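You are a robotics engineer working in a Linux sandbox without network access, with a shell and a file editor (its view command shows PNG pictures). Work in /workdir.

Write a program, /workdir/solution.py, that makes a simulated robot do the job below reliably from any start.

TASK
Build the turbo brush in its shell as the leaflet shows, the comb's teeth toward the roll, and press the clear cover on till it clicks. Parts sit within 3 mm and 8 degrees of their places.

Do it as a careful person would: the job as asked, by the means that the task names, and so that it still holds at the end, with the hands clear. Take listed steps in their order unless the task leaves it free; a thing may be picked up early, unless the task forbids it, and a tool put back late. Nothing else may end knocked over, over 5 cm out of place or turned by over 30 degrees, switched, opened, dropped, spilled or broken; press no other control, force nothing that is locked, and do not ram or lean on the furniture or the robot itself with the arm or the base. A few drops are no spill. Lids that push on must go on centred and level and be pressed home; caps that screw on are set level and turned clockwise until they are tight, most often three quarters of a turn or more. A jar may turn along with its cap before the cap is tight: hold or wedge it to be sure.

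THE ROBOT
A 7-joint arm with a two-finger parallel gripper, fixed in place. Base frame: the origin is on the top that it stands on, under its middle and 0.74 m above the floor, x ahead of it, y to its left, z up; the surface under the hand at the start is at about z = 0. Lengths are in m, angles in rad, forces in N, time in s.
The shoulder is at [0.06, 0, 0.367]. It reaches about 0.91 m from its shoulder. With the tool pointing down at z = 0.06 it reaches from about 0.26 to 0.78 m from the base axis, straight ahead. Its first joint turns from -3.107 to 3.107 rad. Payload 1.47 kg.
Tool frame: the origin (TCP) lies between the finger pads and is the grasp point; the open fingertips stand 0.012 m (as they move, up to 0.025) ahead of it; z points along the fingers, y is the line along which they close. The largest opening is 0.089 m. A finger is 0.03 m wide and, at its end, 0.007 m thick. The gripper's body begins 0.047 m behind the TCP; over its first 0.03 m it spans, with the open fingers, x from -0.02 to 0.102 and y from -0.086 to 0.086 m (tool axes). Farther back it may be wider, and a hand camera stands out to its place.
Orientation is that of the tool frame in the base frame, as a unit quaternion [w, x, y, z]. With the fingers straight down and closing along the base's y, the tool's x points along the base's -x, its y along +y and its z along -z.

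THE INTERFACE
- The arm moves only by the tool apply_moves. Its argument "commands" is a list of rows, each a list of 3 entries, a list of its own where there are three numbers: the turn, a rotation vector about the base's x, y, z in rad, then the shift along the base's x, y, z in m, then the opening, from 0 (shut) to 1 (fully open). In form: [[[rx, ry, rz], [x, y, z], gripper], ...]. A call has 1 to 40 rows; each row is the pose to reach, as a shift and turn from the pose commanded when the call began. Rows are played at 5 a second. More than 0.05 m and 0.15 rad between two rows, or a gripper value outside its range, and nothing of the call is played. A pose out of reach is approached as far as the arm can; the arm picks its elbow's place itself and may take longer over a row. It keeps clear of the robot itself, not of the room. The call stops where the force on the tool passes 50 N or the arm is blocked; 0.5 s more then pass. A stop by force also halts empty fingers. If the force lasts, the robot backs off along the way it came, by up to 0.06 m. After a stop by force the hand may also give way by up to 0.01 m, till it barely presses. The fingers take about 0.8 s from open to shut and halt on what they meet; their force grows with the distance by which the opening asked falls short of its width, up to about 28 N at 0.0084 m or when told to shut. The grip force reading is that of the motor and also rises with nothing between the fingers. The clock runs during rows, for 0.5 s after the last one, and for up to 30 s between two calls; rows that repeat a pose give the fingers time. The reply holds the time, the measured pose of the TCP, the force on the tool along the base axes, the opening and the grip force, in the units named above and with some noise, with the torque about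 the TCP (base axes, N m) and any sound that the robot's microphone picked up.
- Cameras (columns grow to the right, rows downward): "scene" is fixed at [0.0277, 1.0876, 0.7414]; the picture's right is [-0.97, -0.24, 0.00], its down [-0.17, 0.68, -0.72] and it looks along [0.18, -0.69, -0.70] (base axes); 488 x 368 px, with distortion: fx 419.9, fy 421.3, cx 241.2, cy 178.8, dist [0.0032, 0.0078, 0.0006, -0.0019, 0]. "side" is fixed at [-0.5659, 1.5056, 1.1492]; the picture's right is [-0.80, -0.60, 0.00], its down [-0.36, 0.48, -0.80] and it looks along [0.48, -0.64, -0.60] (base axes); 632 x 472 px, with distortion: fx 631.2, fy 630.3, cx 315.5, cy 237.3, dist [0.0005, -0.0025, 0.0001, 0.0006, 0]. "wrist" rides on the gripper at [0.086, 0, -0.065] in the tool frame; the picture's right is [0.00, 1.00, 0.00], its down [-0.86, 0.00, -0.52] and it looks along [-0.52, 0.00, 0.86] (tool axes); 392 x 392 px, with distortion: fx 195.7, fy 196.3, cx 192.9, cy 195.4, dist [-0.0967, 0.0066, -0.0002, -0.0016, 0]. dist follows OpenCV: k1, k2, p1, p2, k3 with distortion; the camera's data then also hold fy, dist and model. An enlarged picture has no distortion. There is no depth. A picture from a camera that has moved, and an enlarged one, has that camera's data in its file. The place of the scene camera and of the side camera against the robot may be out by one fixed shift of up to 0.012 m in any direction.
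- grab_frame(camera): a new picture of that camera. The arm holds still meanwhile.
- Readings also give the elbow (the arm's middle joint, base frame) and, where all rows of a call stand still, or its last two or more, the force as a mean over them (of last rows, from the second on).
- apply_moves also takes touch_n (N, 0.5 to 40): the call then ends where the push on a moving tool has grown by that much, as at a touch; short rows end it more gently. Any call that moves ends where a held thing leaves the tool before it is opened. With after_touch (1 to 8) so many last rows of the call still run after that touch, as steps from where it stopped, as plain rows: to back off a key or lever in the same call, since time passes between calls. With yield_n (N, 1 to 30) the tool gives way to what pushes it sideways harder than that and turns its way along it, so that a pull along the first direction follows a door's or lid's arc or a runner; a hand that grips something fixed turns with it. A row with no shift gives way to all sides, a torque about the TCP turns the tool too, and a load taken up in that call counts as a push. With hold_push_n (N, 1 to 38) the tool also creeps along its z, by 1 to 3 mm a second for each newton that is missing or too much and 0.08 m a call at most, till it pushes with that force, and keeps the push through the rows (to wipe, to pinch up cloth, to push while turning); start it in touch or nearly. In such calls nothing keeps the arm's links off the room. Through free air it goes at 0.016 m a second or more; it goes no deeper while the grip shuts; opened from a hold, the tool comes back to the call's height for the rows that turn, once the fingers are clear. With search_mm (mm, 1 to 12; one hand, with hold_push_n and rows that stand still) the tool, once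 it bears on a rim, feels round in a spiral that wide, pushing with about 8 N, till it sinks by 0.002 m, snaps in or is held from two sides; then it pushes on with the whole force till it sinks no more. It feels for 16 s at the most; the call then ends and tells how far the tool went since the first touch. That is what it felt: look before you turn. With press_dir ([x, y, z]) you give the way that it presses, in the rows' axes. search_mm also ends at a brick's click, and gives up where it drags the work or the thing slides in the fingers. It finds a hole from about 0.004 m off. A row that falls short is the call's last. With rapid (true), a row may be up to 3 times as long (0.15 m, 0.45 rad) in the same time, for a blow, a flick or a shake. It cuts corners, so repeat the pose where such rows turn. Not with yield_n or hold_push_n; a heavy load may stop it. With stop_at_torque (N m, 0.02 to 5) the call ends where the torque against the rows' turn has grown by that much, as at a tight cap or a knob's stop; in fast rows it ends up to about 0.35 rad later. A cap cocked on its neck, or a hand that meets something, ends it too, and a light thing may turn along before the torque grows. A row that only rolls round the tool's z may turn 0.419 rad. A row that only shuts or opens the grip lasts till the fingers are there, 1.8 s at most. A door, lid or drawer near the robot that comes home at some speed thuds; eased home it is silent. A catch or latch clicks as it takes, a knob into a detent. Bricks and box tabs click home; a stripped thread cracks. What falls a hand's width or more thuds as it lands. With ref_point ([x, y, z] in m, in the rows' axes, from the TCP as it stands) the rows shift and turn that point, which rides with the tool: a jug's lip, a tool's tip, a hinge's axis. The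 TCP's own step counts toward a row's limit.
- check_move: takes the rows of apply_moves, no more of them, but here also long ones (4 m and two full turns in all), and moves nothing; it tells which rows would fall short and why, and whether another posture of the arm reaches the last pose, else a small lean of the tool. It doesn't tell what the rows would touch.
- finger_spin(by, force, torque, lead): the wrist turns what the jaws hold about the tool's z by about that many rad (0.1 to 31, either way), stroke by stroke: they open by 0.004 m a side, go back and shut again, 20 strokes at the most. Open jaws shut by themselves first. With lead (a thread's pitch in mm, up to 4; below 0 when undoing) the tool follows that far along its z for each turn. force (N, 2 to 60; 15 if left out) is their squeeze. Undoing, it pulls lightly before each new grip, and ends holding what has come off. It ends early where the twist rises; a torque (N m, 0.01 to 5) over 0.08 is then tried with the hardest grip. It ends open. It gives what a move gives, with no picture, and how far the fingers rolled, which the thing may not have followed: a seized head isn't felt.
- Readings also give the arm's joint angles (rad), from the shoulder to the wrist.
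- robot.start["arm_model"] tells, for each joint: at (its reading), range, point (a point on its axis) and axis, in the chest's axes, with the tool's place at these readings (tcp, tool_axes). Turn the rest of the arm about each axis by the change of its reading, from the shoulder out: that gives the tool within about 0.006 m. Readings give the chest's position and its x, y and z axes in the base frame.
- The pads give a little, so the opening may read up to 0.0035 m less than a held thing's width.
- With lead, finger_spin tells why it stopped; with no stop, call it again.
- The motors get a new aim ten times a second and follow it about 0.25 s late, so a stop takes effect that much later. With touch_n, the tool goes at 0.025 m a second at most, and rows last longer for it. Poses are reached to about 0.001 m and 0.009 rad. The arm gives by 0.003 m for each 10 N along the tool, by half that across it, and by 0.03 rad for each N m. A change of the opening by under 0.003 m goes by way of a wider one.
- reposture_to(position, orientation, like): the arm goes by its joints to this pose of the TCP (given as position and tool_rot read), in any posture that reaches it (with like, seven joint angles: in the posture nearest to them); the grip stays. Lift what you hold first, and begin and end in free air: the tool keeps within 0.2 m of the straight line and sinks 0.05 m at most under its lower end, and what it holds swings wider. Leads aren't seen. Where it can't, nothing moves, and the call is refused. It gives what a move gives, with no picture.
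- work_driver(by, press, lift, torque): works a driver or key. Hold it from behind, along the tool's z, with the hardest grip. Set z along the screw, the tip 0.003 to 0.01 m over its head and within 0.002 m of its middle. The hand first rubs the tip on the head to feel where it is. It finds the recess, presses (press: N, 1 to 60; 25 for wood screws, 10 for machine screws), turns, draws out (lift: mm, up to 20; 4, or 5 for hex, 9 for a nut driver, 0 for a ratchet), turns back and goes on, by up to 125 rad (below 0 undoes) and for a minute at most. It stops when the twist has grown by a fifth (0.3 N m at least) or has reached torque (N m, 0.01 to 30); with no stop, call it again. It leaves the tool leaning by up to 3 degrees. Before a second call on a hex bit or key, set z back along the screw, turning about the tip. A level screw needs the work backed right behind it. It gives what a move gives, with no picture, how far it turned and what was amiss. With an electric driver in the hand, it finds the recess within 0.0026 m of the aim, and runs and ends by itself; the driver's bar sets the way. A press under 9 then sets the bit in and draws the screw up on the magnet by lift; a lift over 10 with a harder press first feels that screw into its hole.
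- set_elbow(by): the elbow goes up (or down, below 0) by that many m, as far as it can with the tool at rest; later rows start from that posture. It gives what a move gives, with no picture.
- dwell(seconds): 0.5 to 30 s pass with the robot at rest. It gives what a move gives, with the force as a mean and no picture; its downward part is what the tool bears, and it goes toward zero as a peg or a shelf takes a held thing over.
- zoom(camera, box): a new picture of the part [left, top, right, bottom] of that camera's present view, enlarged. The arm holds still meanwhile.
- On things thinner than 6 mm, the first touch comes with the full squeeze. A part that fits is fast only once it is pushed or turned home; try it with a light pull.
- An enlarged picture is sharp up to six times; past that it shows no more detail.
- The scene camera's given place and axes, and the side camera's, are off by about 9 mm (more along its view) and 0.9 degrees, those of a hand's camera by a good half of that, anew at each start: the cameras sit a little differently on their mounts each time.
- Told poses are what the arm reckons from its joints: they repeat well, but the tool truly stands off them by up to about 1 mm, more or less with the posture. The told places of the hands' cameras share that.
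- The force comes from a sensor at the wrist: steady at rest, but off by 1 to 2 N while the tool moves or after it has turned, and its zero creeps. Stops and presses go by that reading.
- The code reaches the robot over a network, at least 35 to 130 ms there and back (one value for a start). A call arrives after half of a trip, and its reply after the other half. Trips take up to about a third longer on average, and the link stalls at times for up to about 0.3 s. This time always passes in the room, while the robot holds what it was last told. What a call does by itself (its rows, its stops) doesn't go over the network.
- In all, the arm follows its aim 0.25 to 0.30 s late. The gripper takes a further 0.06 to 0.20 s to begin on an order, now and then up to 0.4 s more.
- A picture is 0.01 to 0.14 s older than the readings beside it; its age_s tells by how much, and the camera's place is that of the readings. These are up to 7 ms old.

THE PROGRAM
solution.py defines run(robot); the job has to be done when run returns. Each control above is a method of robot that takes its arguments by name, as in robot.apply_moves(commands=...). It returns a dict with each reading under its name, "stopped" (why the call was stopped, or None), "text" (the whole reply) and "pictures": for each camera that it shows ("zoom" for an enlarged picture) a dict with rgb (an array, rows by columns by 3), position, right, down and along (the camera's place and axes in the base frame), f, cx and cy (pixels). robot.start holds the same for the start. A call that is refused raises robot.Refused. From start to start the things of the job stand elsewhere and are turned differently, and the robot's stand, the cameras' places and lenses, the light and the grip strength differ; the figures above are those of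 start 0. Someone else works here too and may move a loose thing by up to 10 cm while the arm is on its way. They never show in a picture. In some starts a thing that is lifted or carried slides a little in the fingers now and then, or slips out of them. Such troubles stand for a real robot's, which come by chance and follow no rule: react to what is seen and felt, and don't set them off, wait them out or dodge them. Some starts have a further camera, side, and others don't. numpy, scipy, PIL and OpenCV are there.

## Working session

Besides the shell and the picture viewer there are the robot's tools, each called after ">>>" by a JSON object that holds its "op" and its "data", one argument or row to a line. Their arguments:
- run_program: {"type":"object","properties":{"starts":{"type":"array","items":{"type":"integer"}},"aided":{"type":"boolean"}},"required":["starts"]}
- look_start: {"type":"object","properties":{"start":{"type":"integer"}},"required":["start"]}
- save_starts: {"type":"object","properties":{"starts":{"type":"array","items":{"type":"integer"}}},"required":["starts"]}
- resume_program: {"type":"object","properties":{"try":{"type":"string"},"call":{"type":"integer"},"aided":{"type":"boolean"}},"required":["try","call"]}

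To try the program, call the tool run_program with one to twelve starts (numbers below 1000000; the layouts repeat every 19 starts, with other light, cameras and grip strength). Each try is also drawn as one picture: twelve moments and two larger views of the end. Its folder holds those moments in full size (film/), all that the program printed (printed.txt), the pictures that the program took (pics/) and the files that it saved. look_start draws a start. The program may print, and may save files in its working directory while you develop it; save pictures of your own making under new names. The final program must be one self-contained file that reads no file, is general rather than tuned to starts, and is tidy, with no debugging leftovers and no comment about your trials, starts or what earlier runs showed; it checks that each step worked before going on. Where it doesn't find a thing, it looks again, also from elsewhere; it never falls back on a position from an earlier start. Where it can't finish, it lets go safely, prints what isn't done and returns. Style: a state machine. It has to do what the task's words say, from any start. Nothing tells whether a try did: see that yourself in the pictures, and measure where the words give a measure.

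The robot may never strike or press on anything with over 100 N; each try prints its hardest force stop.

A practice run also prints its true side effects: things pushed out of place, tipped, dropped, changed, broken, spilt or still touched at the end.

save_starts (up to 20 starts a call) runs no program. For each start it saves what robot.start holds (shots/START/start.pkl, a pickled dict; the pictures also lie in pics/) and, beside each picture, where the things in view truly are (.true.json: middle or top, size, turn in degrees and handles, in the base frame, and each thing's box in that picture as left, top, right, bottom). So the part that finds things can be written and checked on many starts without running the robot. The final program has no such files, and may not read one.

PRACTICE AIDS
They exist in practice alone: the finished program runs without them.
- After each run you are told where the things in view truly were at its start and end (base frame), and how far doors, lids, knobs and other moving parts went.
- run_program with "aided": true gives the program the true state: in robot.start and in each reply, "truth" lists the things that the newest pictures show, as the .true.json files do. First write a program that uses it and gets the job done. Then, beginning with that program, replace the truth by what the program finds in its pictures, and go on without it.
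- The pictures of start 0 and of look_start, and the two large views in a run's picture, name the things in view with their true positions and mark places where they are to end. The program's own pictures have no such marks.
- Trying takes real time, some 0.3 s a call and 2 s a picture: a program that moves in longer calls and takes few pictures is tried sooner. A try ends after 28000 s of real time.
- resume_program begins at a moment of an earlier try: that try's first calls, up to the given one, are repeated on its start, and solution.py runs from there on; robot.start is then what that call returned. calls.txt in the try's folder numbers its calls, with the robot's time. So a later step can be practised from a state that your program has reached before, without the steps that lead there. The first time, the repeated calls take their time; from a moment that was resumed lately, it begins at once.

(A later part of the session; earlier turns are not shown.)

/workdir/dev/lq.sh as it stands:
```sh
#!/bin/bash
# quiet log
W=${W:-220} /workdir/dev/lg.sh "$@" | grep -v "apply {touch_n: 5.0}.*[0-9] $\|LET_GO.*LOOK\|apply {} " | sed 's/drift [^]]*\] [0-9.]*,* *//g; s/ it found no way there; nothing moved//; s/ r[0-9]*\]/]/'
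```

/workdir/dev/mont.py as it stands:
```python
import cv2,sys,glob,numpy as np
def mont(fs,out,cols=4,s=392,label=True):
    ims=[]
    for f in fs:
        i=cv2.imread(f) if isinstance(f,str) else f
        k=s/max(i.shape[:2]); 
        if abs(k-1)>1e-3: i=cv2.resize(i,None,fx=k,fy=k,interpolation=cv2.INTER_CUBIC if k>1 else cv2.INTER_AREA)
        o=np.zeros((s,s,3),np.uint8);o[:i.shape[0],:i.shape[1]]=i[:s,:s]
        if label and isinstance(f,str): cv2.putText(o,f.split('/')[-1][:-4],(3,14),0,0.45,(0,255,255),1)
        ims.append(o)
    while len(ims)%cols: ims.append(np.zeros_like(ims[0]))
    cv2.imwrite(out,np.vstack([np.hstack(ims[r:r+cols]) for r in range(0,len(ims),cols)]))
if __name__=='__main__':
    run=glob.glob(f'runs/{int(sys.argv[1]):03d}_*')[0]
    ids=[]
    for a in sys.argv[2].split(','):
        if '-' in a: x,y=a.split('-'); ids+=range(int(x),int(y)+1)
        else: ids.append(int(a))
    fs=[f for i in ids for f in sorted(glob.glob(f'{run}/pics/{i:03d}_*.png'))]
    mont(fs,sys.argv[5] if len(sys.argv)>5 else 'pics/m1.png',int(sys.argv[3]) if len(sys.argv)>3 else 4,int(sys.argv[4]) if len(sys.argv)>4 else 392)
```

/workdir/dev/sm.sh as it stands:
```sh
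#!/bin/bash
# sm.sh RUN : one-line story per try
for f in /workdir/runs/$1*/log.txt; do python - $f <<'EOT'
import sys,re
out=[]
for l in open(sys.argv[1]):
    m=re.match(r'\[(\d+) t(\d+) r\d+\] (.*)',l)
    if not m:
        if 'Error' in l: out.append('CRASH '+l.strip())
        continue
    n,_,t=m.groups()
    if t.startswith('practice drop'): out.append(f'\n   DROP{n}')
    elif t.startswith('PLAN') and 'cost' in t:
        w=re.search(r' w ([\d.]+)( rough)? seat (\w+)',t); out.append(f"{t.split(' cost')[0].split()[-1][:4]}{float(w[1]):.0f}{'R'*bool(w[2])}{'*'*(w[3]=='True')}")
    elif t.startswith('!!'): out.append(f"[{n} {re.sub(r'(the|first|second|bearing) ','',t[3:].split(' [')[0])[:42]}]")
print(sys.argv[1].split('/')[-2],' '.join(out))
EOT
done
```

>>> {"op": "run_program", "data": {
  "starts": [210,211,212,213,214,215,216,217,218,219]
}}

```text
start 210: the program ran to its end; ended at 1066 s after 739 calls; force stops 0; side effects: none; picture: runs/037_start210/film.png
truly, at the start (base frame, m): red comb middle [0.358, -0.051, 0.024], turned -142.0 degrees; bearing block middle [0.297, -0.09, 0.022], turned -148.0 degrees; bearing block middle [0.505, 0.026, 0.004], turned 10.0 degrees; small brush roll middle [0.67, 0.322, 0.034], turned -133.0 degrees; green turbine middle [0.729, 0.269, 0.034], turned -133.0 degrees; orange gear middle [0.825, 0.239, 0.034], turned -133.0 degrees; hose neck middle [0.585, 0.423, 0.019], turned 46.0 degrees; clear turbo brush cover middle [0.465, -0.201, 0.029], turned 131.0 degrees; white cone deck middle [0.298, -0.242, 0.01], turned -135.0 degrees; turbo brush leaflet middle [0.764, -0.064, 0.133], turned -135.0 degrees; comb board middle [0.34, -0.028, 0.011], turned -142.0 degrees; mesh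 shroud middle [0.189, -0.344, 0.025], turned -135.0 degrees; orange dust skirt middle [0.157, -0.185, 0.014], turned -135.0 degrees
truly, at the end (base frame, m): red comb middle [0.485, 0.216, 0.028], turned -135.0 degrees; bearing block middle [0.452, 0.152, 0.026], turned -135.0 degrees; bearing block middle [0.548, 0.249, 0.026], turned 45.0 degrees; small brush roll middle [0.5, 0.202, 0.028], turned -135.0 degrees; green turbine middle [0.553, 0.172, 0.036], turned -135.0 degrees; orange gear middle [0.561, 0.22, 0.036], turned 45.0 degrees; hose neck middle [0.584, 0.117, 0.035], turned -135.0 degrees; clear turbo brush cover middle [0.523, 0.178, 0.05], turned -135.0 degrees; turbo brush shell middle [0.533, 0.168, 0.026], turned -135.0 degrees; axle board middle [0.739, 0.258, 0.019], turned -133.0 degrees; comb board middle [0.34, -0.028, 0.011], turned -142.0 degrees; turbo brush leaflet middle [0.764, -0.064, 0.133], turned -135.0 degrees
3 setbacks; 739 The brush is built and its cover is on.

start 211: the program ran to its end; ended at 943 s after 620 calls; force stops 0; side effects: none; picture: runs/037_start211/film.png
truly, at the start (base frame, m): red comb middle [0.65, -0.401, 0.024], turned -43.0 degrees; bearing block middle [0.645, -0.469, 0.022], turned 160.0 degrees; bearing block middle [0.744, -0.133, 0.013], turned -107.0 degrees; small brush roll middle [0.28, -0.112, 0.034], turned -46.0 degrees; green turbine middle [0.337, -0.056, 0.034], turned -46.0 degrees; orange gear middle [0.372, 0.038, 0.034], turned -46.0 degrees; hose neck middle [0.496, 0.184, 0.019], turned -35.0 degrees; clear turbo brush cover middle [0.795, -0.274, 0.029], turned -41.0 degrees; turbo brush shell middle [0.54, -0.175, 0.026], turned -45.0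 degrees; axle board middle [0.348, -0.047, 0.019], turned -46.0 degrees; comb board middle [0.629, -0.423, 0.011], turned -43.0 degrees
truly, at the end (base frame, m): red comb middle [0.493, -0.222, 0.028], turned -45.0 degrees; bearing block middle [0.459, -0.159, 0.026], turned -45.0 degrees; bearing block middle [0.555, -0.255, 0.026], turned 135.0 degrees; small brush roll middle [0.507, -0.207, 0.028], turned -45.0 degrees; green turbine middle [0.536, -0.155, 0.036], turned -45.0 degrees; orange gear middle [0.489, -0.146, 0.036], turned 135.0 degrees; hose neck middle [0.591, -0.123, 0.035], turned -45.0 degrees; clear turbo brush cover middle [0.53, -0.184, 0.05], turned -45.0 degrees; turbo brush shell middle [0.54, -0.174, 0.026], turned -45.0 degrees; axle board middle [0.348, -0.047, 0.019], turned -46.0 degrees; turbo brush leaflet middle [0.755, 0.058, 0.133], turned -44.0 degrees; comb board middle [0.629, -0.423, 0.011], turned -43.0 degrees
3 setbacks; 620 The brush is built and its cover is on.

start 212: the program ran to its end; ended at 897 s after 645 calls; force stops 0; side effects: none; picture: runs/037_start212/film.png
truly, at the start (base frame, m): red comb middle [0.737, 0.133, 0.024], turned 9.0 degrees; bearing block middle [0.742, 0.196, 0.013], turned -153.0 degrees; bearing block middle [0.542, 0.33, 0.013], turned -119.0 degrees; small brush roll middle [0.294, 0.195, 0.034], turned -2.0 degrees; green turbine middle [0.296, 0.275, 0.034], turned -2.0 degrees; orange gear middle [0.256, 0.366, 0.034], turned -2.0 degrees; hose neck middle [0.379, 0.311, 0.028], turned -179.0 degrees; clear turbo brush cover middle [0.819, 0.329, 0.029], turned -2.0 degrees
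truly, at the end (base frame, m): red comb middle [0.556, 0.141, 0.028], turned 0.0 degrees; bearing block middle [0.624, 0.162, 0.026], turned -180.0 degrees; bearing block middle [0.488, 0.162, 0.026], turned 0.0 degrees; small brush roll middle [0.556, 0.162, 0.028], turned 0.0 degrees; green turbine middle [0.539, 0.22, 0.036], turned 0.0 degrees; orange gear middle [0.499, 0.192, 0.036], turned 0.0 degrees; hose neck middle [0.555, 0.282, 0.035], turned 0.0 degrees; clear turbo brush cover middle [0.555, 0.194, 0.05], turned 0.0 degrees; turbo brush shell middle [0.555, 0.208, 0.026], turned 0.0 degrees; comb board middle [0.741, 0.104, 0.011], turned 9.0 degrees; axle board middle [0.298, 0.289, 0.019], turned -2.0 degrees; turbo brush leaflet middle [0.555, 0.535, 0.133], turned 0.0 degrees
3 setbacks; 645 The brush is built and its cover is on.

start 213: the program ran to its end; ended at 770 s after 560 calls; force stops 0; side effects: none; picture: runs/037_start213/film.png
truly, at the start (base frame, m): red comb middle [0.303, -0.26, 0.024], turned -180.0 degrees; bearing block middle [0.169, -0.127, 0.013], turned 135.0 degrees; bearing block middle [0.287, -0.115, 0.013], turned 105.0 degrees; small brush roll middle [0.703, -0.115, 0.034], turned -177.0 degrees; green turbine middle [0.709, -0.195, 0.034], turned -177.0 degrees; orange gear middle [0.757, -0.282, 0.034], turned -177.0 degrees; hose neck middle [0.567, -0.435, 0.019], turned -108.0 degrees; clear turbo brush cover middle [0.234, -0.385, 0.029], turned 177.0 degrees; comb board middle [0.303, -0.23, 0.011], turned -180.0 degrees; turbo brush shell middle [0.495, -0.258, 0.026], turned 180.0 degrees; turbo brush leaflet middle [0.495, -0.586, 0.133], turned 180.0 degrees; white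 cone deck middle [0.04, -0.382, 0.01], turned 180.0 degrees; orange dust skirt middle [-0.02, -0.242, 0.014], turned 180.0 degrees
truly, at the end (base frame, m): red comb middle [0.495, -0.191, 0.028], turned -180.0 degrees; bearing block middle [0.428, -0.212, 0.026], turned 0.0 degrees; bearing block middle [0.563, -0.212, 0.026], turned -180.0 degrees; small brush roll middle [0.495, -0.212, 0.028], turned 180.0 degrees; green turbine middle [0.512, -0.27, 0.036], turned -180.0 degrees; orange gear middle [0.552, -0.242, 0.036], turned 0.0 degrees; hose neck middle [0.496, -0.331, 0.035], turned -180.0 degrees; clear turbo brush cover middle [0.495, -0.244, 0.05], turned 180.0 degrees; turbo brush shell middle [0.495, -0.258, 0.026], turned -180.0 degrees; comb board middle [0.303, -0.23, 0.011], turned -180.0 degrees; axle board middle [0.707, -0.211, 0.019], turned -177.0 degrees; turbo brush leaflet middle [0.495, -0.586, 0.133], turned 180.0 degrees
2 setbacks; 560 The brush is built and its cover is on.

start 214: the program ran to its end; ended at 642 s after 423 calls; force stops 0; side effects: none; picture: runs/037_start214/film.png
truly, at the start (base frame, m): red comb middle [0.142, -0.337, 0.024], turned -120.0 degrees; bearing block middle [0.238, -0.252, 0.013], turned 14.0 degrees; bearing block middle [0.311, -0.261, 0.013], turned 24.0 degrees; small brush roll middle [0.2, 0.112, 0.034], turned -81.0 degrees; green turbine middle [0.279, 0.126, 0.034], turned -81.0 degrees; orange gear middle [0.361, 0.183, 0.034], turned -81.0 degrees; hose neck middle [0.465, 0.187, 0.019], turned 121.0 degrees; clear turbo brush cover middle [0.319, -0.401, 0.029], turned 90.0 degrees; turbo brush leaflet middle [0.586, -0.105, 0.133], turned -90.0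 degrees; axle board middle [0.294, 0.127, 0.019], turned -81.0 degrees; turbo brush shell middle [0.258, -0.105, 0.026], turned -90.0 degrees
truly, at the end (base frame, m): red comb middle [0.191, -0.105, 0.028], turned -90.0 degrees; bearing block middle [0.212, -0.037, 0.026], turned -90.0 degrees; bearing block middle [0.212, -0.173, 0.026], turned -90.0 degrees; small brush roll middle [0.212, -0.105, 0.028], turned -90.0 degrees; green turbine middle [0.269, -0.089, 0.036], turned -90.0 degrees; orange gear middle [0.243, -0.049, 0.036], turned -90.0 degrees; hose neck middle [0.331, -0.105, 0.035], turned 90.0 degrees; clear turbo brush cover middle [0.244, -0.105, 0.05], turned -90.0 degrees; turbo brush shell middle [0.258, -0.105, 0.026], turned -90.0 degrees; comb board middle [0.116, -0.322, 0.011], turned -120.0 degrees; turbo brush leaflet middle [0.586, -0.105, 0.133], turned -90.0 degrees; axle board middle [0.294, 0.127, 0.019], turned -81.0 degrees
0 setbacks; 423 The brush is built and its cover is on.

start 215: the program ran to its end; ended at 758 s after 460 calls; force stops 0; side effects: none; picture: runs/037_start215/film.png
truly, at the start (base frame, m): red comb middle [0.128, -0.313, 0.024], turned -109.0 degrees; bearing block middle [0.243, -0.241, 0.013], turned 32.0 degrees; bearing block middle [0.28, -0.26, 0.013], turned 134.0 degrees; small brush roll middle [0.225, 0.144, 0.034], turned -87.0 degrees; green turbine middle [0.305, 0.149, 0.034], turned -87.0 degrees; orange gear middle [0.393, 0.197, 0.034], turned -87.0 degrees; hose neck middle [0.453, 0.0, 0.019], turned -73.0 degrees; clear turbo brush cover middle [0.365, -0.41, 0.029], turned 179.0 degrees; turbo brush leaflet middle [0.586, -0.105, 0.133],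 turned -90.0 degrees; turbo brush shell middle [0.258, -0.105, 0.026], turned -90.0 degrees; axle board middle [0.319, 0.149, 0.019], turned -87.0 degrees
truly, at the end (base frame, m): red comb middle [0.191, -0.106, 0.028], turned -90.0 degrees; bearing block middle [0.212, -0.038, 0.026], turned 90.0 degrees; bearing block middle [0.212, -0.174, 0.026], turned 90.0 degrees; small brush roll middle [0.212, -0.106, 0.028], turned -90.0 degrees; green turbine middle [0.27, -0.089, 0.036], turned -90.0 degrees; orange gear middle [0.243, -0.049, 0.036], turned 90.0 degrees; hose neck middle [0.33, -0.105, 0.035], turned 90.0 degrees; clear turbo brush cover middle [0.244, -0.105, 0.05], turned -90.0 degrees; turbo brush shell middle [0.258, -0.105, 0.026], turned -90.0 degrees; comb board middle [0.099, -0.303, 0.011], turned -109.0 degrees; turbo brush leaflet middle [0.586, -0.105, 0.133], turned -90.0 degrees; axle board middle [0.32, 0.149, 0.019], turned -87.0 degrees
1 setbacks; 460 The brush is built and its cover is on.

start 216: the program ran to its end; ended at 738 s after 551 calls; force stops 0; side effects: none; picture: runs/037_start216/film.png
truly, at the start (base frame, m): red comb middle [0.232, -0.255, 0.024], turned -179.0 degrees; bearing block middle [0.493, -0.126, 0.013], turned -37.0 degrees; bearing block middle [0.369, -0.166, 0.013], turned 67.0 degrees; small brush roll middle [0.693, -0.19, 0.034], turned -179.0 degrees; green turbine middle [0.696, -0.27, 0.034], turned -179.0 degrees; orange gear middle [0.74, -0.36, 0.034], turned -179.0 degrees; hose neck middle [0.489, -0.395, 0.019], turned -35.0 degrees; clear turbo brush cover middle [0.258, -0.367, 0.029], turned 178.0 degrees; turbo brush shell middle [0.495, -0.258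, 0.026], turned 180.0 degrees; comb board middle [0.231, -0.225, 0.011], turned -179.0 degrees; turbo brush leaflet middle [0.544, -0.567, 0.133], turned 178.0 degrees; white cone deck middle [0.04, -0.382, 0.01], turned 180.0 degrees; axle board middle [0.694, -0.285, 0.019], turned -179.0 degrees
truly, at the end (base frame, m): red comb middle [0.496, -0.19, 0.028], turned -180.0 degrees; bearing block middle [0.427, -0.212, 0.026], turned -180.0 degrees; bearing block middle [0.563, -0.211, 0.026], turned 0.0 degrees; small brush roll middle [0.496, -0.211, 0.028], turned -180.0 degrees; green turbine middle [0.513, -0.269, 0.036], turned -180.0 degrees; orange gear middle [0.552, -0.242, 0.036], turned -180.0 degrees; hose neck middle [0.496, -0.331, 0.035], turned -180.0 degrees; clear turbo brush cover middle [0.495, -0.244, 0.05], turned -180.0 degrees; turbo brush shell middle [0.495, -0.258, 0.026], turned -180.0 degrees; axle board middle [0.694, -0.285, 0.019], turned -179.0 degrees; turbo brush leaflet middle [0.544, -0.567, 0.133], turned 178.0 degrees; comb board middle [0.231, -0.225, 0.011], turned -179.0 degrees
0 setbacks; 551 The brush is built and its cover is on.

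start 217: the program ran to its end; ended at 622 s after 428 calls; force stops 0; side effects: none; picture: runs/037_start217/film.png
truly, at the start (base frame, m): red comb middle [0.246, -0.257, 0.024], turned 180.0 degrees; bearing block middle [0.305, -0.11, 0.013], turned -16.0 degrees; bearing block middle [0.408, -0.406, 0.013], turned -75.0 degrees; small brush roll middle [0.719, -0.232, 0.034], turned 178.0 degrees; green turbine middle [0.718, -0.312, 0.034], turned 178.0 degrees; orange gear middle [0.758, -0.403, 0.034], turned 178.0 degrees; hose neck middle [0.479, -0.409, 0.019], turned 69.0 degrees; clear turbo brush cover middle [0.247, -0.386, 0.029], turned 178.0 degrees; turbo brush shell middle [0.495, -0.258, 0.026], turned 180.0 degrees; turbo brush leaflet middle [0.491, -0.58, 0.133], turned -180.0 degrees; comb board middle [0.246, -0.227, 0.011], turned 180.0 degrees; axle board middle [0.716, -0.327, 0.019], turned 178.0 degrees; white cone deck middle [0.04, -0.382, 0.01], turned 180.0 degrees
truly, at the end (base frame, m): red comb middle [0.496, -0.191, 0.028], turned 180.0 degrees; bearing block middle [0.428, -0.212, 0.026], turned 0.0 degrees; bearing block middle [0.563, -0.212, 0.026], turned 0.0 degrees; small brush roll middle [0.496, -0.212, 0.028], turned 180.0 degrees; green turbine middle [0.513, -0.27, 0.036], turned 180.0 degrees; orange gear middle [0.552, -0.243, 0.036], turned 180.0 degrees; hose neck middle [0.495, -0.331, 0.035], turned 180.0 degrees; clear turbo brush cover middle [0.495, -0.244, 0.05], turned 180.0 degrees; turbo brush shell middle [0.495, -0.258, 0.026], turned 180.0 degrees; axle board middle [0.716, -0.328, 0.019], turned 178.0 degrees; comb board middle [0.246, -0.227, 0.011], turned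 180.0 degrees; turbo brush leaflet middle [0.491, -0.58, 0.133], turned -180.0 degrees
0 setbacks; 428 The brush is built and its cover is on.

start 218: the program ran to its end; ended at 842 s after 561 calls; force stops 0; side effects: none; picture: runs/037_start218/film.png
truly, at the start (base frame, m): red comb middle [0.716, 0.236, 0.024], turned 5.0 degrees; bearing block middle [0.376, 0.292, 0.013], turned 2.0 degrees; bearing block middle [0.421, 0.377, 0.013], turned 24.0 degrees; small brush roll middle [0.255, 0.145, 0.034], turned -3.0 degrees; green turbine middle [0.258, 0.225, 0.034], turned -3.0 degrees; orange gear middle [0.219, 0.317, 0.034], turned -3.0 degrees; hose neck middle [0.244, 0.431, 0.019], turned 50.0 degrees; clear turbo brush cover middle [0.801, 0.384, 0.029], turned -92.0 degrees; axle board middle [0.26, 0.239, 0.019], turned -3.0 degrees; turbo brush shell middle [0.505, 0.208, 0.026], turned 0.0 degrees; turbo brush leaflet middle [0.505, 0.535, 0.133], turned 0.0 degrees
truly, at the end (base frame, m): red comb middle [0.506, 0.141, 0.028], turned 0.0 degrees; bearing block middle [0.438, 0.162, 0.026], turned 0.0 degrees; bearing block middle [0.574, 0.162, 0.026], turned 0.0 degrees; small brush roll middle [0.506, 0.161, 0.028], turned 0.0 degrees; green turbine middle [0.489, 0.22, 0.036], turned 0.0 degrees; orange gear middle [0.449, 0.192, 0.036], turned -1.0 degrees; hose neck middle [0.505, 0.281, 0.035], turned 0.0 degrees; clear turbo brush cover middle [0.505, 0.194, 0.05], turned 0.0 degrees; turbo brush shell middle [0.505, 0.208, 0.026], turned 0.0 degrees; comb board middle [0.718, 0.206, 0.011], turned 5.0 degrees; axle board middle [0.26, 0.239, 0.019], turned -3.0 degrees; turbo brush leaflet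 middle [0.505, 0.535, 0.133], turned 0.0 degrees
1 setbacks; 561 The brush is built and its cover is on.

start 219: the program ran to its end; ended at 553 s after 400 calls; force stops 0; side effects: none; picture: runs/037_start219/film.png
truly, at the start (base frame, m): red comb middle [0.306, -0.026, 0.024], turned -114.0 degrees; bearing block middle [0.308, 0.201, 0.013], turned -43.0 degrees; bearing block middle [0.307, 0.048, 0.022], turned -48.0 degrees; small brush roll middle [0.538, 0.328, 0.034], turned -129.0 degrees; green turbine middle [0.601, 0.279, 0.034], turned -129.0 degrees; orange gear middle [0.698, 0.256, 0.034], turned -129.0 degrees; hose neck middle [0.615, 0.106, 0.019], turned -165.0 degrees; clear turbo brush cover middle [0.37, -0.162, 0.029], turned -140.0 degrees; axle board middle [0.611, 0.269, 0.019], turned -129.0 degrees; turbo brush shell middle [0.462, 0.097, 0.026], turned -135.0 degrees
truly, at the end (base frame, m): red comb middle [0.415, 0.145, 0.028], turned -135.0 degrees; bearing block middle [0.477, 0.178, 0.026], turned 45.0 degrees; bearing block middle [0.381, 0.082, 0.026], turned 45.0 degrees; small brush roll middle [0.43, 0.13, 0.028], turned -135.0 degrees; green turbine middle [0.482, 0.101, 0.036], turned -135.0 degrees; orange gear middle [0.491, 0.148, 0.036], turned 45.0 degrees; hose neck middle [0.513, 0.046, 0.035], turned 45.0 degrees; clear turbo brush cover middle [0.452, 0.107, 0.05], turned -135.0 degrees; turbo brush shell middle [0.462, 0.097, 0.026], turned -135.0 degrees; comb board middle [0.279, -0.014, 0.011], turned -114.0 degrees; axle board middle [0.611, 0.269, 0.019], turned -129.0 degrees; turbo brush leaflet middle [0.662, -0.149, 0.133], turned -134.0 degrees
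0 setbacks; 400 The brush is built and its cover is on.
```

```bash
cd /workdir/dev; ./sm.sh 037; cat lg.sh
```

```text
037_start210 bloc16 bloc8* bloc16* comb3* roll32* gear38 gear8* turb43* neck35* cove14* [487 PICK: cover has slipped out] cove14* [563 CARRY: cover has slipped out] cove14* [632 PICK: cover has slipped out] cove14* [739 The brush is built and its cover is on. ]
037_start211 bloc8* [84 PICK: block has slipped out] bloc16* bloc8 [202 CARRY: there is no free way for arm] [217 CARRY: there is no free way for arm] bloc8* comb3* roll32* gear8* turb43* neck35* cove41* [620 The brush is built and its cover is on. ]
037_start212 bloc8* bloc8* [121 CARRY: block has slipped out] bloc8* comb3* roll32* gear8* [320 CARRY: arm was stopped on its way (held th] gear38 gear8* [427 PICK: hand fell short (stopped in row 5: h] gear8* turb43* neck35* cove41* [645 The brush is built and its cover is on. ]
037_start213 bloc8* [82 CARRY: arm was stopped on its way (held th] bloc16 bloc8* bloc16* comb3* [254 PICK: comb has slipped out] comb3* roll32* gear8* turb43* neck35* cove14* [560 The brush is built and its cover is on. ]
037_start214 bloc8* bloc16* comb3* roll32* gear8* turb43* neck35* cove14* [423 The brush is built and its cover is on. ]
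037_start215 bloc8* bloc16* comb3* roll32* gear8* turb43* [320 CARRY: arm was stopped on its way (None)] neck35* cove14* [460 The brush is built and its cover is on. ]
037_start216 bloc8* bloc8* comb3* comb3* comb3* comb3* roll32* gear8* turb43* neck35* cove14* [551 The brush is built and its cover is on. ]
037_start217 bloc8* bloc8* comb3* roll32* gear38 gear8* turb43* neck35* cove14* [428 The brush is built and its cover is on. ]
037_start218 bloc8* bloc8* comb3* [193 SET_DOWN: comb does not go in] comb3* comb3* roll32* gear8* turb43* neck35* cove14* [561 The brush is built and its cover is on. ]
037_start219 bloc8* bloc8* comb3* roll32* gear8* turb43* neck35* cove14* [400 The brush is built and its cover is on. ]
#!/bin/bash
# lg.sh run from to
d=$(ls -d /workdir/runs/$1* | head -1); f=$d/log.txt; [ -f $f ] || f=$d/printed.txt
sed -E "s/('lik [0-9.]+', ){4,}/.. /g; s/stopped in row ([0-9]+): the force on the tool changed.*/TOUCH \1/; s/ +/ /g; s/'//g; s/ cpu [0-2]$//" $f | awk -v a=${2:-0} -v b=${3:-99999} '{if (match($0,/^\[[0-9]+/)) n=substr($0,2,RLENGTH-1)+0; if (n>=a && n<=b) print}' | cut -c1-${W:-230}
```

View /workdir/runs/037_start210/film.png

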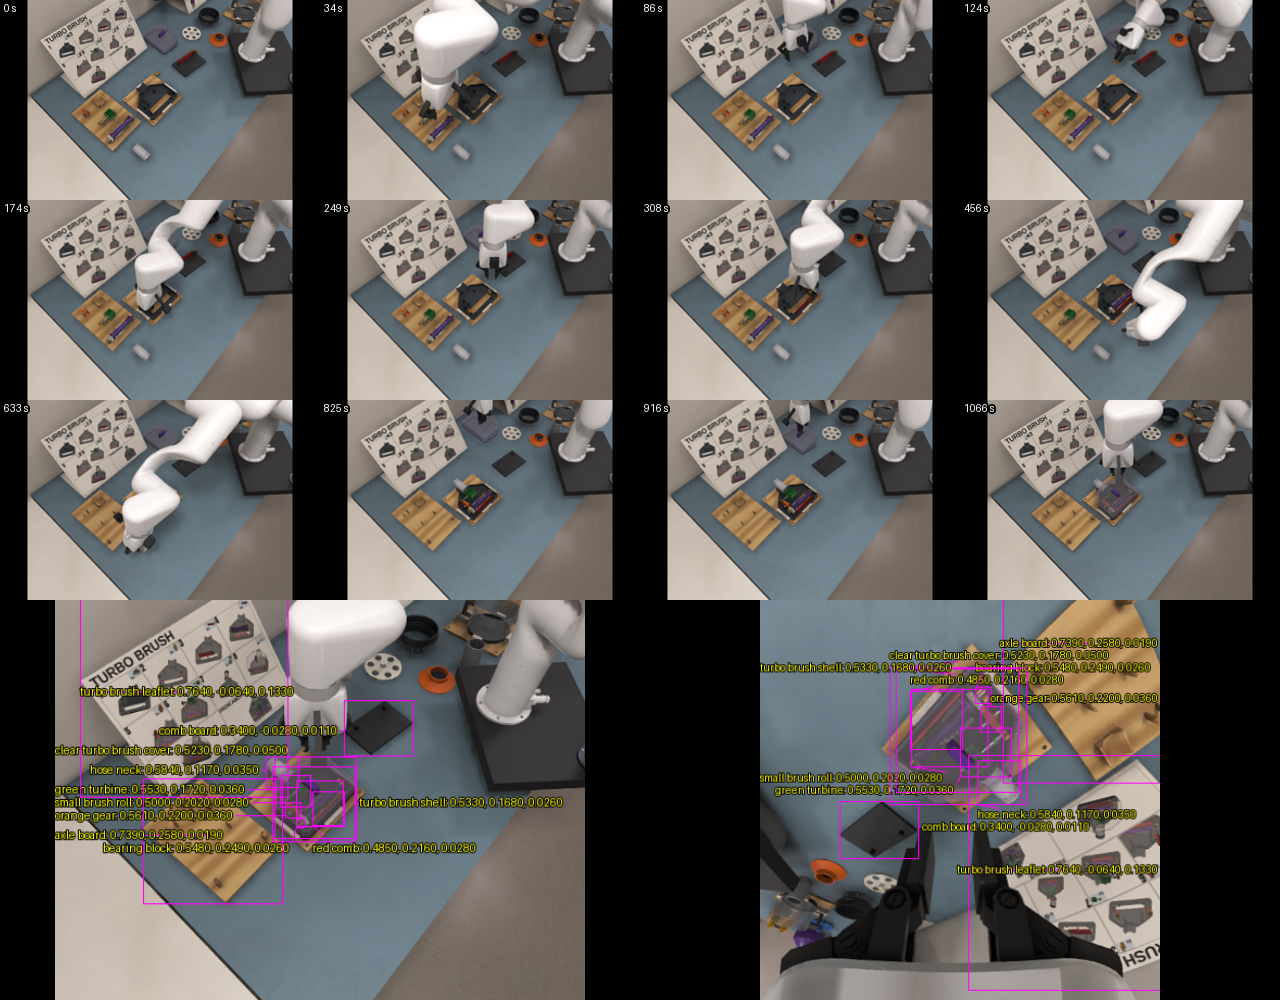

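```bash
cd /workdir/dev; W=260 ./lq.sh 037_start216 120 300
```

```text
[123 t155] CARRY earing block [hand 0.68 [-0.1 -0.3 -0. -0.4 -0.4 0.2]] -> SET_DOWN
[127 t158] apply {touch_n: 3} [ 67.11 -45.52 54.93] F [-0.1 0.1 0.1] T [-0.01 -0.01 0.01] 7.9 TOUCH 12
[129 t162] SET_DOWN earing block [hand 0.77 [-0.1 -0.2 0.1 -0.3 -0.1 0.1], hand 0.78 [-0. -0.1 0. -0.1 -0. 0.1]] -> LET_GO
[138 t174] LOOK earing block [ 67.63 -46.16 12.95 -0.29 -0.04 -179.52] off seat [0.4 0.5] [loc 0.87] -> LOOK
[144 t181] LOOK comb [263.57 -5.43 10.54 -0.15 -0.06 0.99] off seat [271.1 1. ] [loc 0.81] -> PLAN
[150 t181] PLAN comb cost 0.2 w 3.0 seat True grip [-0. 0. 47.29] lean 0 0 to [ -0. -69. 13.] -> PICK
[161 t198] PICK comb gap 2.9 [edge 0.84, edge 0.84] -> CARRY
[165 t205] CARRY comb [hand 0.64 [-0.1 -1. -0. -0.3 0.2 0.9]] -> SET_DOWN
[169 t207] apply {touch_n: 3} [ -4.09 -67.88 74.14] F [-0.2 -0.2 0.1] T [ 0.02 -0.02 0.01] 2.9 
[170 t210] apply {touch_n: 2} [ -7.59 -68.27 73.74] F [ 0.7 0.3 -0.3] T [-0.01 -0.04 -0.02] 2.9 TOUCH 8
[171 t212] apply {touch_n: 3} [ -3.49 -67.28 70.94] F [1.1 0.39 2.7 ] T [-0.06 -0.25 0.03] 2.9 TOUCH 8
[172 t214] apply {touch_n: 3} [ -3.69 -67.48 70.74] F [ 0.2 -0.3 0.6] T [ 0.03 -0.1 -0. ] 2.9 TOUCH 2
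[173 t216] SET_DOWN comb [hand 0.65 [-0.1 -0.4 0.9 0.4 2.2 0.5], ] -> SET_DOWN
[177 t219] apply {touch_n: 3} [ -5.89 -67.68 74.74] F [-0.6 -0.1 -0.2] T [-0.02 -0.07 -0. ] 2.9 
[178 t221] apply {touch_n: 2} [ -8.99 -67.77 74.13] F [ 0.9 -0.4 -0.1] T [-0. -0.02 0.02] 2.9 TOUCH 8
[179 t223] apply {touch_n: 3} [ -3.89 -67.58 69.74] F [ 0.1 -0.3 0.4] T [-0.03 -0.02 -0. ] 2.9 TOUCH 9
[180 t226] apply {touch_n: 3} [ -4.09 -67.58 69.74] F [ 0.3 -0.4 0.6] T [ 0.02 -0.01 0.02] 2.9 TOUCH 3
[181 t228] SET_DOWN comb [hand 0.62 [ 0. -0.1 1. 0.4 2.8 0.1], ] -> SET_DOWN
[185 t231] apply {touch_n: 3} [ -6.7 -68.77 75.04] F [-0. -0.1 0.1] T [0.01 0.02 0.01] 2.9 
[186 t233] apply {touch_n: 2} [-10.8 -68.26 74.93] F [ 0.8 0.2 -0.4] T [-0.02 -0.02 -0.01] 2.9 TOUCH 9
[187 t236] apply {touch_n: 3} [ -5.29 -68.87 70.14] F [ 0.2 -0.1 -0.2] T [0. 0.02 0.01] 2.9 
[188 t238] apply {touch_n: 3} [ -5.69 -68.37 68.14] F [0. 0.3 0.6] T [-0.05 -0.07 -0.02] 2.9 TOUCH 3
[188 t239] SET_DOWN comb [hand 0.61 [-0.2 -0. 0.7 0.5 1.8 -0. ], ] -> LET_GO
[197 t250] LOOK comb [ 0.72 -68.1 19.9 -0.15 -7.81 1.17] off seat [7. 7.9] [loc 0.82] -> PLAN
[203 t250] PLAN comb cost 0.0 w 3.0 seat True grip [-0. 0. 47.29] lean 8 0 to [ -0. -69. 13.] -> PICK
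[212 t266] PICK comb gap 2.9 [edge 0.81, edge 0.81] -> CARRY
[216 t271] CARRY comb [hand 0.67 [ 0.2 -0.6 -0.2 -0.2 0.1 0.3]] -> SET_DOWN
[220 t274] apply {touch_n: 3} [ -5.29 -67.58 73.94] F [ 0.1 -0.1 0.1] T [0.01 0.03 0. ] 2.9 
[221 t276] apply {touch_n: 2} [ -8.29 -67.97 73.83] F [ 0.3 0.5 -0.1] T [-0.04 -0.1 -0.02] 2.9 TOUCH 8
[222 t278] apply {touch_n: 3} [ -3.89 -67.98 70.24] F [ 0.1 -0.2 0.4] T [-0. -0.01 -0.01] 2.9 TOUCH 9
[223 t281] apply {touch_n: 3} [ -3.99 -67.88 70.24] F [ 0.2 -0. 0.4] T [-0.02 -0.03 -0. ] 2.9 TOUCH 3
[224 t283] SET_DOWN comb [hand 0.62 [-0.1 -0.8 1. 0.2 3.4 1. ], ] -> SET_DOWN
[228 t286] apply {touch_n: 3} [ -5.79 -67.28 74.54] F [ 0.5 -0. -0.2] T [-0.01 0.05 0. ] 2.9 
[229 t288] apply {touch_n: 2} [-10.49 -67.76 74.33] F [ 0.7 -0.6 -0.3] T [0.05 0.02 0.01] 2.9 TOUCH 10
[230 t291] apply {touch_n: 3} [ -4.89 -67.47 69.44] F [-0.1 -0.3 -0. ] T [-0.09 -0.01 0.03] 2.9 
[231 t293] apply {touch_n: 3} [ -5.29 -67.57 67.84] F [-0. -0.5 0.2] T [ 0.02 -0.04 0.02] 2.9 TOUCH 3
[231 t294] SET_DOWN comb [hand 0.62 [-0.1 -0.1 1.2 0.7 2.4 0. ], ] -> LET_GO
[240 t305] LOOK comb [ 0.76 -67.48 19.86 -0.18 -7.82 1.5 ] off seat [7. 8.] [loc 0.81] -> PLAN
[246 t305] PLAN comb cost 0.0 w 3.0 seat True grip [-0. 0. 47.29] lean 8 0 to [ -0. -69. 13.] -> PICK
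[255 t322] PICK comb gap 2.9 [edge 0.81, edge 0.81] -> CARRY
[259 t326] CARRY comb [hand 0.66 [-0. -0.6 -0.2 0.2 -0.1 0.2]] -> SET_DOWN
[263 t329] apply {touch_n: 3} [ -4.6 -68.58 74.04] F [ 0.2 -0.1 -0.2] T [0.01 0.03 0.01] 2.9 
[264 t332] apply {touch_n: 2} [ -7.99 -68.17 74.13] F [ 0.4 -0.2 0. ] T [ 0.02 -0.05 -0. ] 2.9 TOUCH 8
[265 t334] apply {touch_n: 3} [ -3.69 -67.88 69.84] F [ 0.6 -0.3 0.2] T [ 0.04 -0. -0.01] 2.9 TOUCH 9
[266 t336] apply {touch_n: 3} [ -3.69 -67.98 69.74] F [ 0.1 -0.2 0.4] T [-0.04 -0.09 -0.01] 2.9 TOUCH 2
[267 t339] SET_DOWN comb [hand 0.63 [-0.1 -0.7 1.1 0.4 3.3 1. ], ] -> SET_DOWN
[271 t341] apply {touch_n: 3} [ -5.49 -67.88 74.24] F [ 0.6 -0.2 -0.2] T [-0.02 -0.05 0.02] 2.9 
[272 t343] apply {touch_n: 2} [ -5.69 -67.98 74.84] F [ 0.8 -0.3 0. ] T [-0.01 -0.07 0.01] 2.9 TOUCH 4
[273 t345] apply {touch_n: 3} [ -0.29 -67.19 69.34] F [ 1.1 -0.3 0.5] T [ 0.04 -0.01 0. ] 2.9 
[274 t347] apply {touch_n: 3} [ -0.19 -67.19 68.74] F [0.5 0.1 0.1] T [-0.04 -0.03 -0. ] 2.9 TOUCH 3
[275 t350] SET_DOWN comb [hand 0.62 [-0.1 -0.1 1. 0.3 2.2 0.2], ] -> SET_DOWN
[279 t352] apply {touch_n: 3} [ -7.7 -68.77 75.33] F [-0.1 0.1 0. ] T [-0.02 0. -0. ] 2.9 
[280 t355] apply {touch_n: 2} [-12.2 -68.75 75.33] F [1. 0.2 0.1] T [-0.01 -0.02 -0.02] 2.9 TOUCH 10
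[281 t357] apply {touch_n: 3} [ -6.49 -68.97 70.14] F [ 1.2 -0. -0.3] T [-0.01 -0.14 -0. ] 2.9 
[282 t360] apply {touch_n: 3} [ -5.89 -68.77 67.14] F [ 1.4 -0.01 0.5 ] T [ 0.01 -0. -0.01] 2.9 TOUCH 4
[282 t361] SET_DOWN comb [hand 0.62 [-0.2 0. 0.8 0.3 2.2 0. ], ] -> LET_GO
[291 t372] LOOK comb [ 0.84 -67.84 19.75 0.12 -7.98 1.5 ] off seat [6.8 8.1] [loc 0.81] -> PLAN
[297 t372] PLAN comb cost 0.0 w 3.0 seat True grip [-0. 0. 47.29] lean 8 0 to [ -0. -69. 13.] -> PICK
```

```bash
cd /workdir/dev; W=260 ./lq.sh 037_start218 120 300
```

```text
[123 t169] CARRY earing block [hand 0.67 [-0.2 0.8 -0.1 0.2 -0.3 -0.1]] -> SET_DOWN
[127 t171] apply {touch_n: 3} [ 68.47 -46.18 53.93] F [-0.2 0.3 -0. ] T [-0.04 0.01 0. ] 7.9 TOUCH 12
[129 t175] SET_DOWN earing block [hand 0.80 [-0.1 0.2 0.1 0.2 -0.1 -0.2], hand 0.82 [-0. 0. 0. -0. 0.1 0. ]] -> LET_GO
[138 t187] LOOK earing block [ 68.34 -45.86 12.81 0.09 0.6 179.71] off seat [1.1 0.5] [loc 0.85] -> LOOK
[144 t196] LOOK comb [211.01 25.92 9.36 -0.18 0.03 4.5 ] off seat [231.3 4.5] [loc 0.84] -> PLAN
[150 t196] PLAN comb cost 0.0 w 3.0 seat True grip [-0. 0. 47.29] lean 0 0 to [ 0. -69. 13.] -> PICK
[159 t212] PICK comb gap 2.9 [edge 0.82, edge 0.82] -> CARRY
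[163 t219] CARRY comb [hand 0.67 [-0.3 0.8 0.3 0.2 0.2 -0. ]] -> SET_DOWN
[167 t222] apply {touch_n: 3} [ 5.08 -68.53 73.13] F [-0.2 0.6 0.3] T [-0.09 -0.03 0.02] 2.9 
[168 t224] apply {touch_n: 2} [ 8.08 -68.33 72.73] F [-0.7 -0.1 -0.3] T [ 0.01 0.07 -0. ] 2.9 TOUCH 9
[169 t226] apply {touch_n: 3} [ 4.28 -68.74 70.63] F [-0.2 0. 0.4] T [-0.01 -0.02 0. ] 2.9 TOUCH 8
[170 t229] apply {touch_n: 3} [ 4.38 -68.74 70.53] F [-0.3 -0.6 0.7] T [ 0.08 0.06 -0. ] 2.9 TOUCH 2
[171 t231] SET_DOWN comb [hand 0.61 [-0.1 0.9 0.8 -0.4 3. -1.4], ] -> SET_DOWN
[175 t234] apply {touch_n: 3} [ 5.88 -68.23 74.03] F [0. 0.3 0.1] T [-0.04 -0.01 0.01] 2.9 
[176 t236] apply {touch_n: 2} [ 11.28 -68.73 73.83] F [-1. -0.2 -0.1] T [ 0.03 0.01 -0.01] 2.9 TOUCH 10
[177 t239] apply {touch_n: 3} [ 5.88 -67.94 68.53] F [ 0.2 0.3 -0.2] T [-0.05 0.03 0.01] 2.9 
[178 t242] apply {touch_n: 3} [ 5.98 -68.04 67.83] F [-0.6 -0.5 0.6] T [ 0.05 -0.03 0. ] 2.9 TOUCH 2
[179 t244] SET_DOWN comb [hand 0.62 [-0.1 0.1 1.4 -0.5 3. -0.1], ] -> SET_DOWN
[183 t247] apply {touch_n: 3} [ 5.88 -68.93 75.53] F [-0.2 -0.2 -0.3] T [ 0.03 -0.03 -0.01] 2.9 
[184 t250] apply {touch_n: 2} [ 11.48 -69.53 74.83] F [-0.6 0.3 0.3] T [ 0.06 -0.02 0.02] 2.9 
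[185 t252] apply {touch_n: 3} [ 8.28 -69.54 69.43] F [-0. -0. -0.1] T [-0.01 0.01 -0. ] 2.9 TOUCH 6
[186 t256] SET_DOWN comb [hand 0.60 [-0.1 0. 0.9 -0.4 1.8 -0. ], ] -> SET_DOWN
[190 t258] apply {touch_n: 3} [ 8.68 -68.73 75.43] F [-1.1 -0.3 0.4] T [-0.04 -0.03 -0.01] 2.9 
[191 t261] apply {touch_n: 2} [ 8.58 -68.83 75.33] F [-0.5 -0.4 0. ] T [-0.02 0.04 -0.01] 2.9 TOUCH 3
[192 t262] apply {touch_n: 3} [ 3.08 -68.54 70.73] F [ 0.1 -0.4 -0.4] T [ 0.05 0.03 -0.01] 2.9 
[193 t264] apply {touch_n: 3} [ 3.28 -68.94 68.93] F [-0.3 0.2 0.4] T [-0.04 -0.01 0. ] 2.9 TOUCH 3
[193 t265] !! SET_DOWN: the comb does not go in [hand 0.58 [-0.2 0. 0.9 -0.3 2. 0. ], gap 2.9 q [0.23 0.56 0.04 2.08 0.08 0.65 0.23]]
[195 t270] RECOVER comb -> CARRY
[199 t277] CARRY comb [hand 0.60 [-0.2 -0. 0.4 -0.2 1.7 0. ]] -> SET_DOWN
[202 t278] apply {touch_n: 2.5} [ 125.25 -206.18 58.56] F [-0.3 -0.3 1. ] T [ 0.03 -0.03 0. ] 2.9 TOUCH 11
[202 t281] SET_DOWN comb [hand 0.52 [ 0.5 0. 2.5 -0.1 2.7 -0.1]] -> LET_GO
[205 t285] LOOK comb [ 122.12 -211.2 4.26 -0.1 -0.88 45.46] off seat [187.1 45.5] -> REVIEW
[214 t299] REVIEW comb [0.5 0.8]+ [1.2 1.6]+ [187.1 45.5]- [250. 3.1]- [261.7 2.8]- [230.7 3.2]- [301.1 50.1]- [lik 0.81, lik 0.76] -> LOOK
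[220 t307] LOOK comb [ 115.83 -213.81 0.39 0.46 0.06 44.01] off seat [185.6 44. ] [loc 0.77] -> PLAN
[226 t307] PLAN comb cost 0.0 w 3.0 seat True grip [-0. 0. 47.29] lean 1 0 to [ 0. -69. 13.] -> PICK
[235 t326] PICK comb gap 2.9 [edge 0.81, edge 0.81] -> CARRY
[239 t332] CARRY comb [hand 0.69 [-0.3 0.6 0.7 -0.1 -0.3 0.2]] -> SET_DOWN
[243 t335] apply {touch_n: 3} [ 4.68 -68.13 72.83] F [-0.1 0. 0.2] T [-0.01 -0.02 0. ] 2.9 
[244 t338] apply {touch_n: 2} [ 7.38 -68.33 72.73] F [-0.4 0.1 0.1] T [0.01 0.05 0.01] 2.9 TOUCH 7
[245 t340] apply {touch_n: 3} [ 3.68 -68.54 69.73] F [-0. -0. -0.7] T [0. 0. 0.] 2.9 TOUCH 8
[246 t342] apply {touch_n: 3} [ 3.78 -68.44 69.73] F [ 0. -0.2 0.4] T [0. 0.03 0.01] 2.9 TOUCH 2
[247 t344] SET_DOWN comb [hand 0.62 [-0.2 1.1 0.8 -0.2 2.8 -1.6], ] -> SET_DOWN
[251 t348] apply {touch_n: 3} [ 5.28 -67.53 73.53] F [-0.3 -0.1 0.2] T [-0.01 0.01 -0. ] 2.9 
[252 t350] apply {touch_n: 2} [ 9.88 -67.64 72.63] F [-0.6 -0.5 -0.5] T [ 0.06 0.05 -0.02] 2.9 TOUCH 10
[253 t352] apply {touch_n: 3} [ 4.38 -68.04 68.43] F [-0.2 0.3 -0. ] T [-0.04 -0.03 0. ] 2.9 
[254 t355] apply {touch_n: 3} [ 4.48 -68.04 67.13] F [-0.2 -0.1 0.3] T [-0.01 0. 0.01] 2.9 TOUCH 3
[255 t358] SET_DOWN comb [hand 0.62 [-0.1 0.1 1.2 -0.3 2.7 -0.2], ] -> SET_DOWN
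[259 t360] apply {touch_n: 3} [ 6.28 -68.13 74.83] F [-0.1 0.3 -0.3] T [-0.04 -0.01 0.01] 2.9 
[260 t363] apply {touch_n: 2} [ 11.28 -68.03 74.52] F [-0.2 0.2 0.1] T [-0.04 -0.04 0.01] 2.9 
[261 t365] apply {touch_n: 3} [ 7.98 -68.34 68.63] F [-0.5 -0.1 0.5] T [ 0.04 -0.03 -0.01] 2.9 TOUCH 6
[262 t369] SET_DOWN comb [hand 0.59 [-0.1 0. 0.9 -0.3 2.2 -0.1], ] -> SET_DOWN
[266 t372] apply {touch_n: 3} [ 8.88 -68.43 75.43] F [ 0.1 -0.1 0.1] T [-0.01 0. 0. ] 2.9 
[267 t374] apply {touch_n: 2} [ 12.28 -68.13 75.32] F [-0.9 -0.4 -0.1] T [-0.04 -0.02 -0.02] 2.9 TOUCH 8
[268 t376] apply {touch_n: 3} [ 6.98 -68.14 70.13] F [ 0.2 -0. -0.5] T [-0.03 0.03 -0.01] 2.9 
[269 t378] apply {touch_n: 3} [ 6.98 -68.24 66.93] F [-0.5 -0.1 0.4] T [-0. -0.04 0. ] 2.9 TOUCH 4
[269 t380] SET_DOWN comb [hand 0.58 [-0.1 -0. 0.8 -0.2 1.8 -0. ], ] -> LET_GO
[278 t391] LOOK comb [ -0.77 -67.35 19.87 -0.35 7.84 -1.57] off seat [7.1 8. ] [loc 0.79] -> PLAN
[284 t391] PLAN comb cost 0.0 w 3.0 seat True grip [-0. 0. 47.29] lean 8 0 to [ 0. -69. 13.] -> PICK
[293 t410] PICK comb gap 2.9 [edge 0.80, edge 0.80] -> CARRY
[297 t415] CARRY comb [hand 0.71 [ 0.1 0.3 0.6 0.1 -0.1 0.6]] -> SET_DOWN
```

```bash
cd /workdir/dev; for d in /workdir/runs/03[47]_*; do echo -n "$(basename $d) "; grep -h "CARRY comb\|SET_DOWN comb" $d/log.txt | head -2 | sed -E "s/.*(hand [^]]*\]).*-> (.*) cpu.*/\1 \2/; s/ +/ /g" | tr '\n' '|'; grep -h "LOOK comb" $d/log.txt | sed -n 2p | sed -E 's/.*comb (\[[^]]*\]).*/\1/; s/ +/ /g'; done; cat ov.py; ls /workdir/runs/037_start216/o1[56]*
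```

```text
034_start200 hand 0.76 [-0.1 -0. -0. -0.3 0.2 0.2] SET_DOWN|hand 0.76 [ 0.1 -0. 0. -0. -0.1 -0.1] LET_GO|[ -0.65 -68.78 12.97 0.04 0.14 0.03]
034_start201 hand 0.75 [-0.1 -0.3 0.3 -0.2 -0.2 -0.1] SET_DOWN|hand 0.73 [-0.1 -0.1 0.1 -0. -0.2 0.2] LET_GO|[ 0.14 -69.16 13.16 -0.46 -0.09 0.01]
034_start202 hand 0.74 [-0.1 0.4 0. 0. -0.1 0. ] SET_DOWN|hand 0.72 [-0.2 0. 0.1 0.5 -0.2 -0. ] LET_GO|[ 0.43 -69.69 12.85 -0.56 -0.09 0.04]
034_start203 hand 0.76 [-0.2 0. 0.4 0.5 0.2 -0.3] SET_DOWN|hand 0.73 [ 0. 0. 0.2 -0.2 0.4 -0. ] LET_GO|[ 0.64 -69.27 13. -0.35 -0.14 -0.35]
034_start204 hand 0.78 [-0.3 0.6 0.2 0.6 -0. 0.2] SET_DOWN|hand 0.79 [-0.2 0.1 0.3 0.2 -0.2 -0.2] LET_GO|[ -0.5 -68.83 12.99 0.19 -0.01 0.14]
034_start205 hand 0.74 [ 0. -0. 0. 0. -0. -0.] SET_DOWN|hand 0.79 [-0.2 -0. 0.4 0. -0.4 0. ] LET_GO|[269.42 198.37 0.1 -0.23 -0.04 -20.57]
034_start206 hand 0.77 [-0.1 -0.7 0.6 -0.3 0.7 0.1] SET_DOWN|hand 0.73 [ 0.1 0. 0.1 -0. 0.5 -0.1] LET_GO|[207.23 -5.21 9.94 -0.14 -0.03 1.09]
034_start207 hand 0.13 [-0. 0. 0. 0. 0. 0.] SET_DOWN|hand 0.09 [-0. 0. 0. 0. 0. 0.] LET_GO|[223. -29.52 1.18 -20.56 -92.33 128.03]
034_start208 hand 0.75 [ 0. -0.2 0.5 0.1 -0.2 0.2] SET_DOWN|hand 0.69 [-0.1 -0. 0.2 -0. -0.2 0.1] LET_GO|[ 0.06 -68.99 12.96 0.06 0.03 -0.1 ]
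034_start209 hand 0.74 [-0.2 0.5 0.1 -0. -0.1 -0.5] SET_DOWN|hand 0.71 [-0.1 0. 0.2 0.1 -0.1 -0. ] LET_GO|[ -0.18 -69.21 12.87 -0.33 -0.12 -0.21]
037_start210 hand 0.73 [-0.1 -0.4 0.8 -0.1 1. 0.5] SET_DOWN|hand 0.75 [-0.2 -0.1 0.6 0.1 1.1 0.1] LET_GO|[ -0.47 -69.05 13.28 0.01 0.14 0.4 ]
037_start211 hand 0.62 [-0.5 0.7 0.5 0.7 1. 0.1] SET_DOWN|hand 0.66 [-0.2 0.1 0.4 -0.3 0.3 -0.3] LET_GO|[ 0.52 -69.1 13.16 -0.05 -0.02 -0.16]
037_start212 hand 0.71 [-0.3 0.5 0.3 -0.3 0.1 0.4] SET_DOWN|hand 0.74 [-0.1 0.1 0.3 -0.1 -0. -0.3] LET_GO|[ 0.43 -69.49 12.99 -0.27 -0.03 0.08]
037_start213 hand 0.78 [-0.1 0.7 -0.1 0.4 -0.1 -0.2] SET_DOWN|hand 0.79 [0.3 0.1 1.6 0.1 0.2 0. ] LET_GO|[191.61 1.15 13.07 -1. -0.41 0.42]
037_start214 hand 0.79 [-0. 0.3 1.1 0.2 0.2 -0.3] SET_DOWN|hand 0.73 [-0.1 0.1 0. -0.1 1.9 -0. ] LET_GO|[ -0.13 -69.28 12.93 -0.58 0.06 0.02]
037_start215 hand 0.74 [-0.1 0.3 0.5 0. 0.2 -0. ] SET_DOWN|hand 0.73 [-0.2 0.1 0.1 0. 0.1 0. ] LET_GO|[ 0.19 -69.46 13.01 -0.51 -0.01 0.04]
037_start216 hand 0.64 [-0.1 -1. -0. -0.3 0.2 0.9] SET_DOWN|hand 0.65 [-0.1 -0.4 0.9 0.4 2.2 0.5] SET_DOWN|[ 0.72 -68.1 19.9 -0.15 -7.81 1.17]
037_start217 hand 0.69 [ 0.2 0.3 -0.3 0.2 0.1 -0.1] SET_DOWN|hand 0.72 [ 0.1 0. -0. -0.1 0.1 0.1] LET_GO|[ -0.18 -68.84 13.1 0.04 0.09 -0.06]
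037_start218 hand 0.67 [-0.3 0.8 0.3 0.2 0.2 -0. ] SET_DOWN|hand 0.61 [-0.1 0.9 0.8 -0.4 3. -1.4] SET_DOWN|[ 122.12 -211.2 4.26 -0.1 -0.88 45.46]
037_start219 hand 0.75 [ 0.2 -0.4 0.5 -0.5 -0.6 0.3] SET_DOWN|hand 0.76 [-0. -0.1 0.1 -0.2 0. -0. ] LET_GO|[ -0.33 -69.24 13.24 -0.14 -0.01 0.17]
import sys,glob
sys.path.insert(0,'/workdir/dev')
from mont import mont
d=glob.glob(f'/workdir/runs/{sys.argv[1]}*')[0]; fs=[]
for a in sys.argv[2].split(','):
    x,y=(a.split('-')*2)[:2]
    fs+=[f for f in sorted(glob.glob(d+'/o*.jpg'),key=lambda f:int(f.split('/')[-1].split('_')[1])) if int(x)<=int(f.split('/')[-1][1:].split('_')[0])<=int(y)]
mont(fs[:24],'/workdir/pics/m1.png',int(sys.argv[3]) if len(sys.argv)>3 else 4,int(sys.argv[4]) if len(sys.argv)>4 else 392); print(len(fs))
/workdir/runs/037_start216/o157_25_pick.jpg
/workdir/runs/037_start216/o157_26_pick.jpg
/workdir/runs/037_start216/o163_27_hand.jpg
/workdir/runs/037_start216/o167_28_hand.jpg
```

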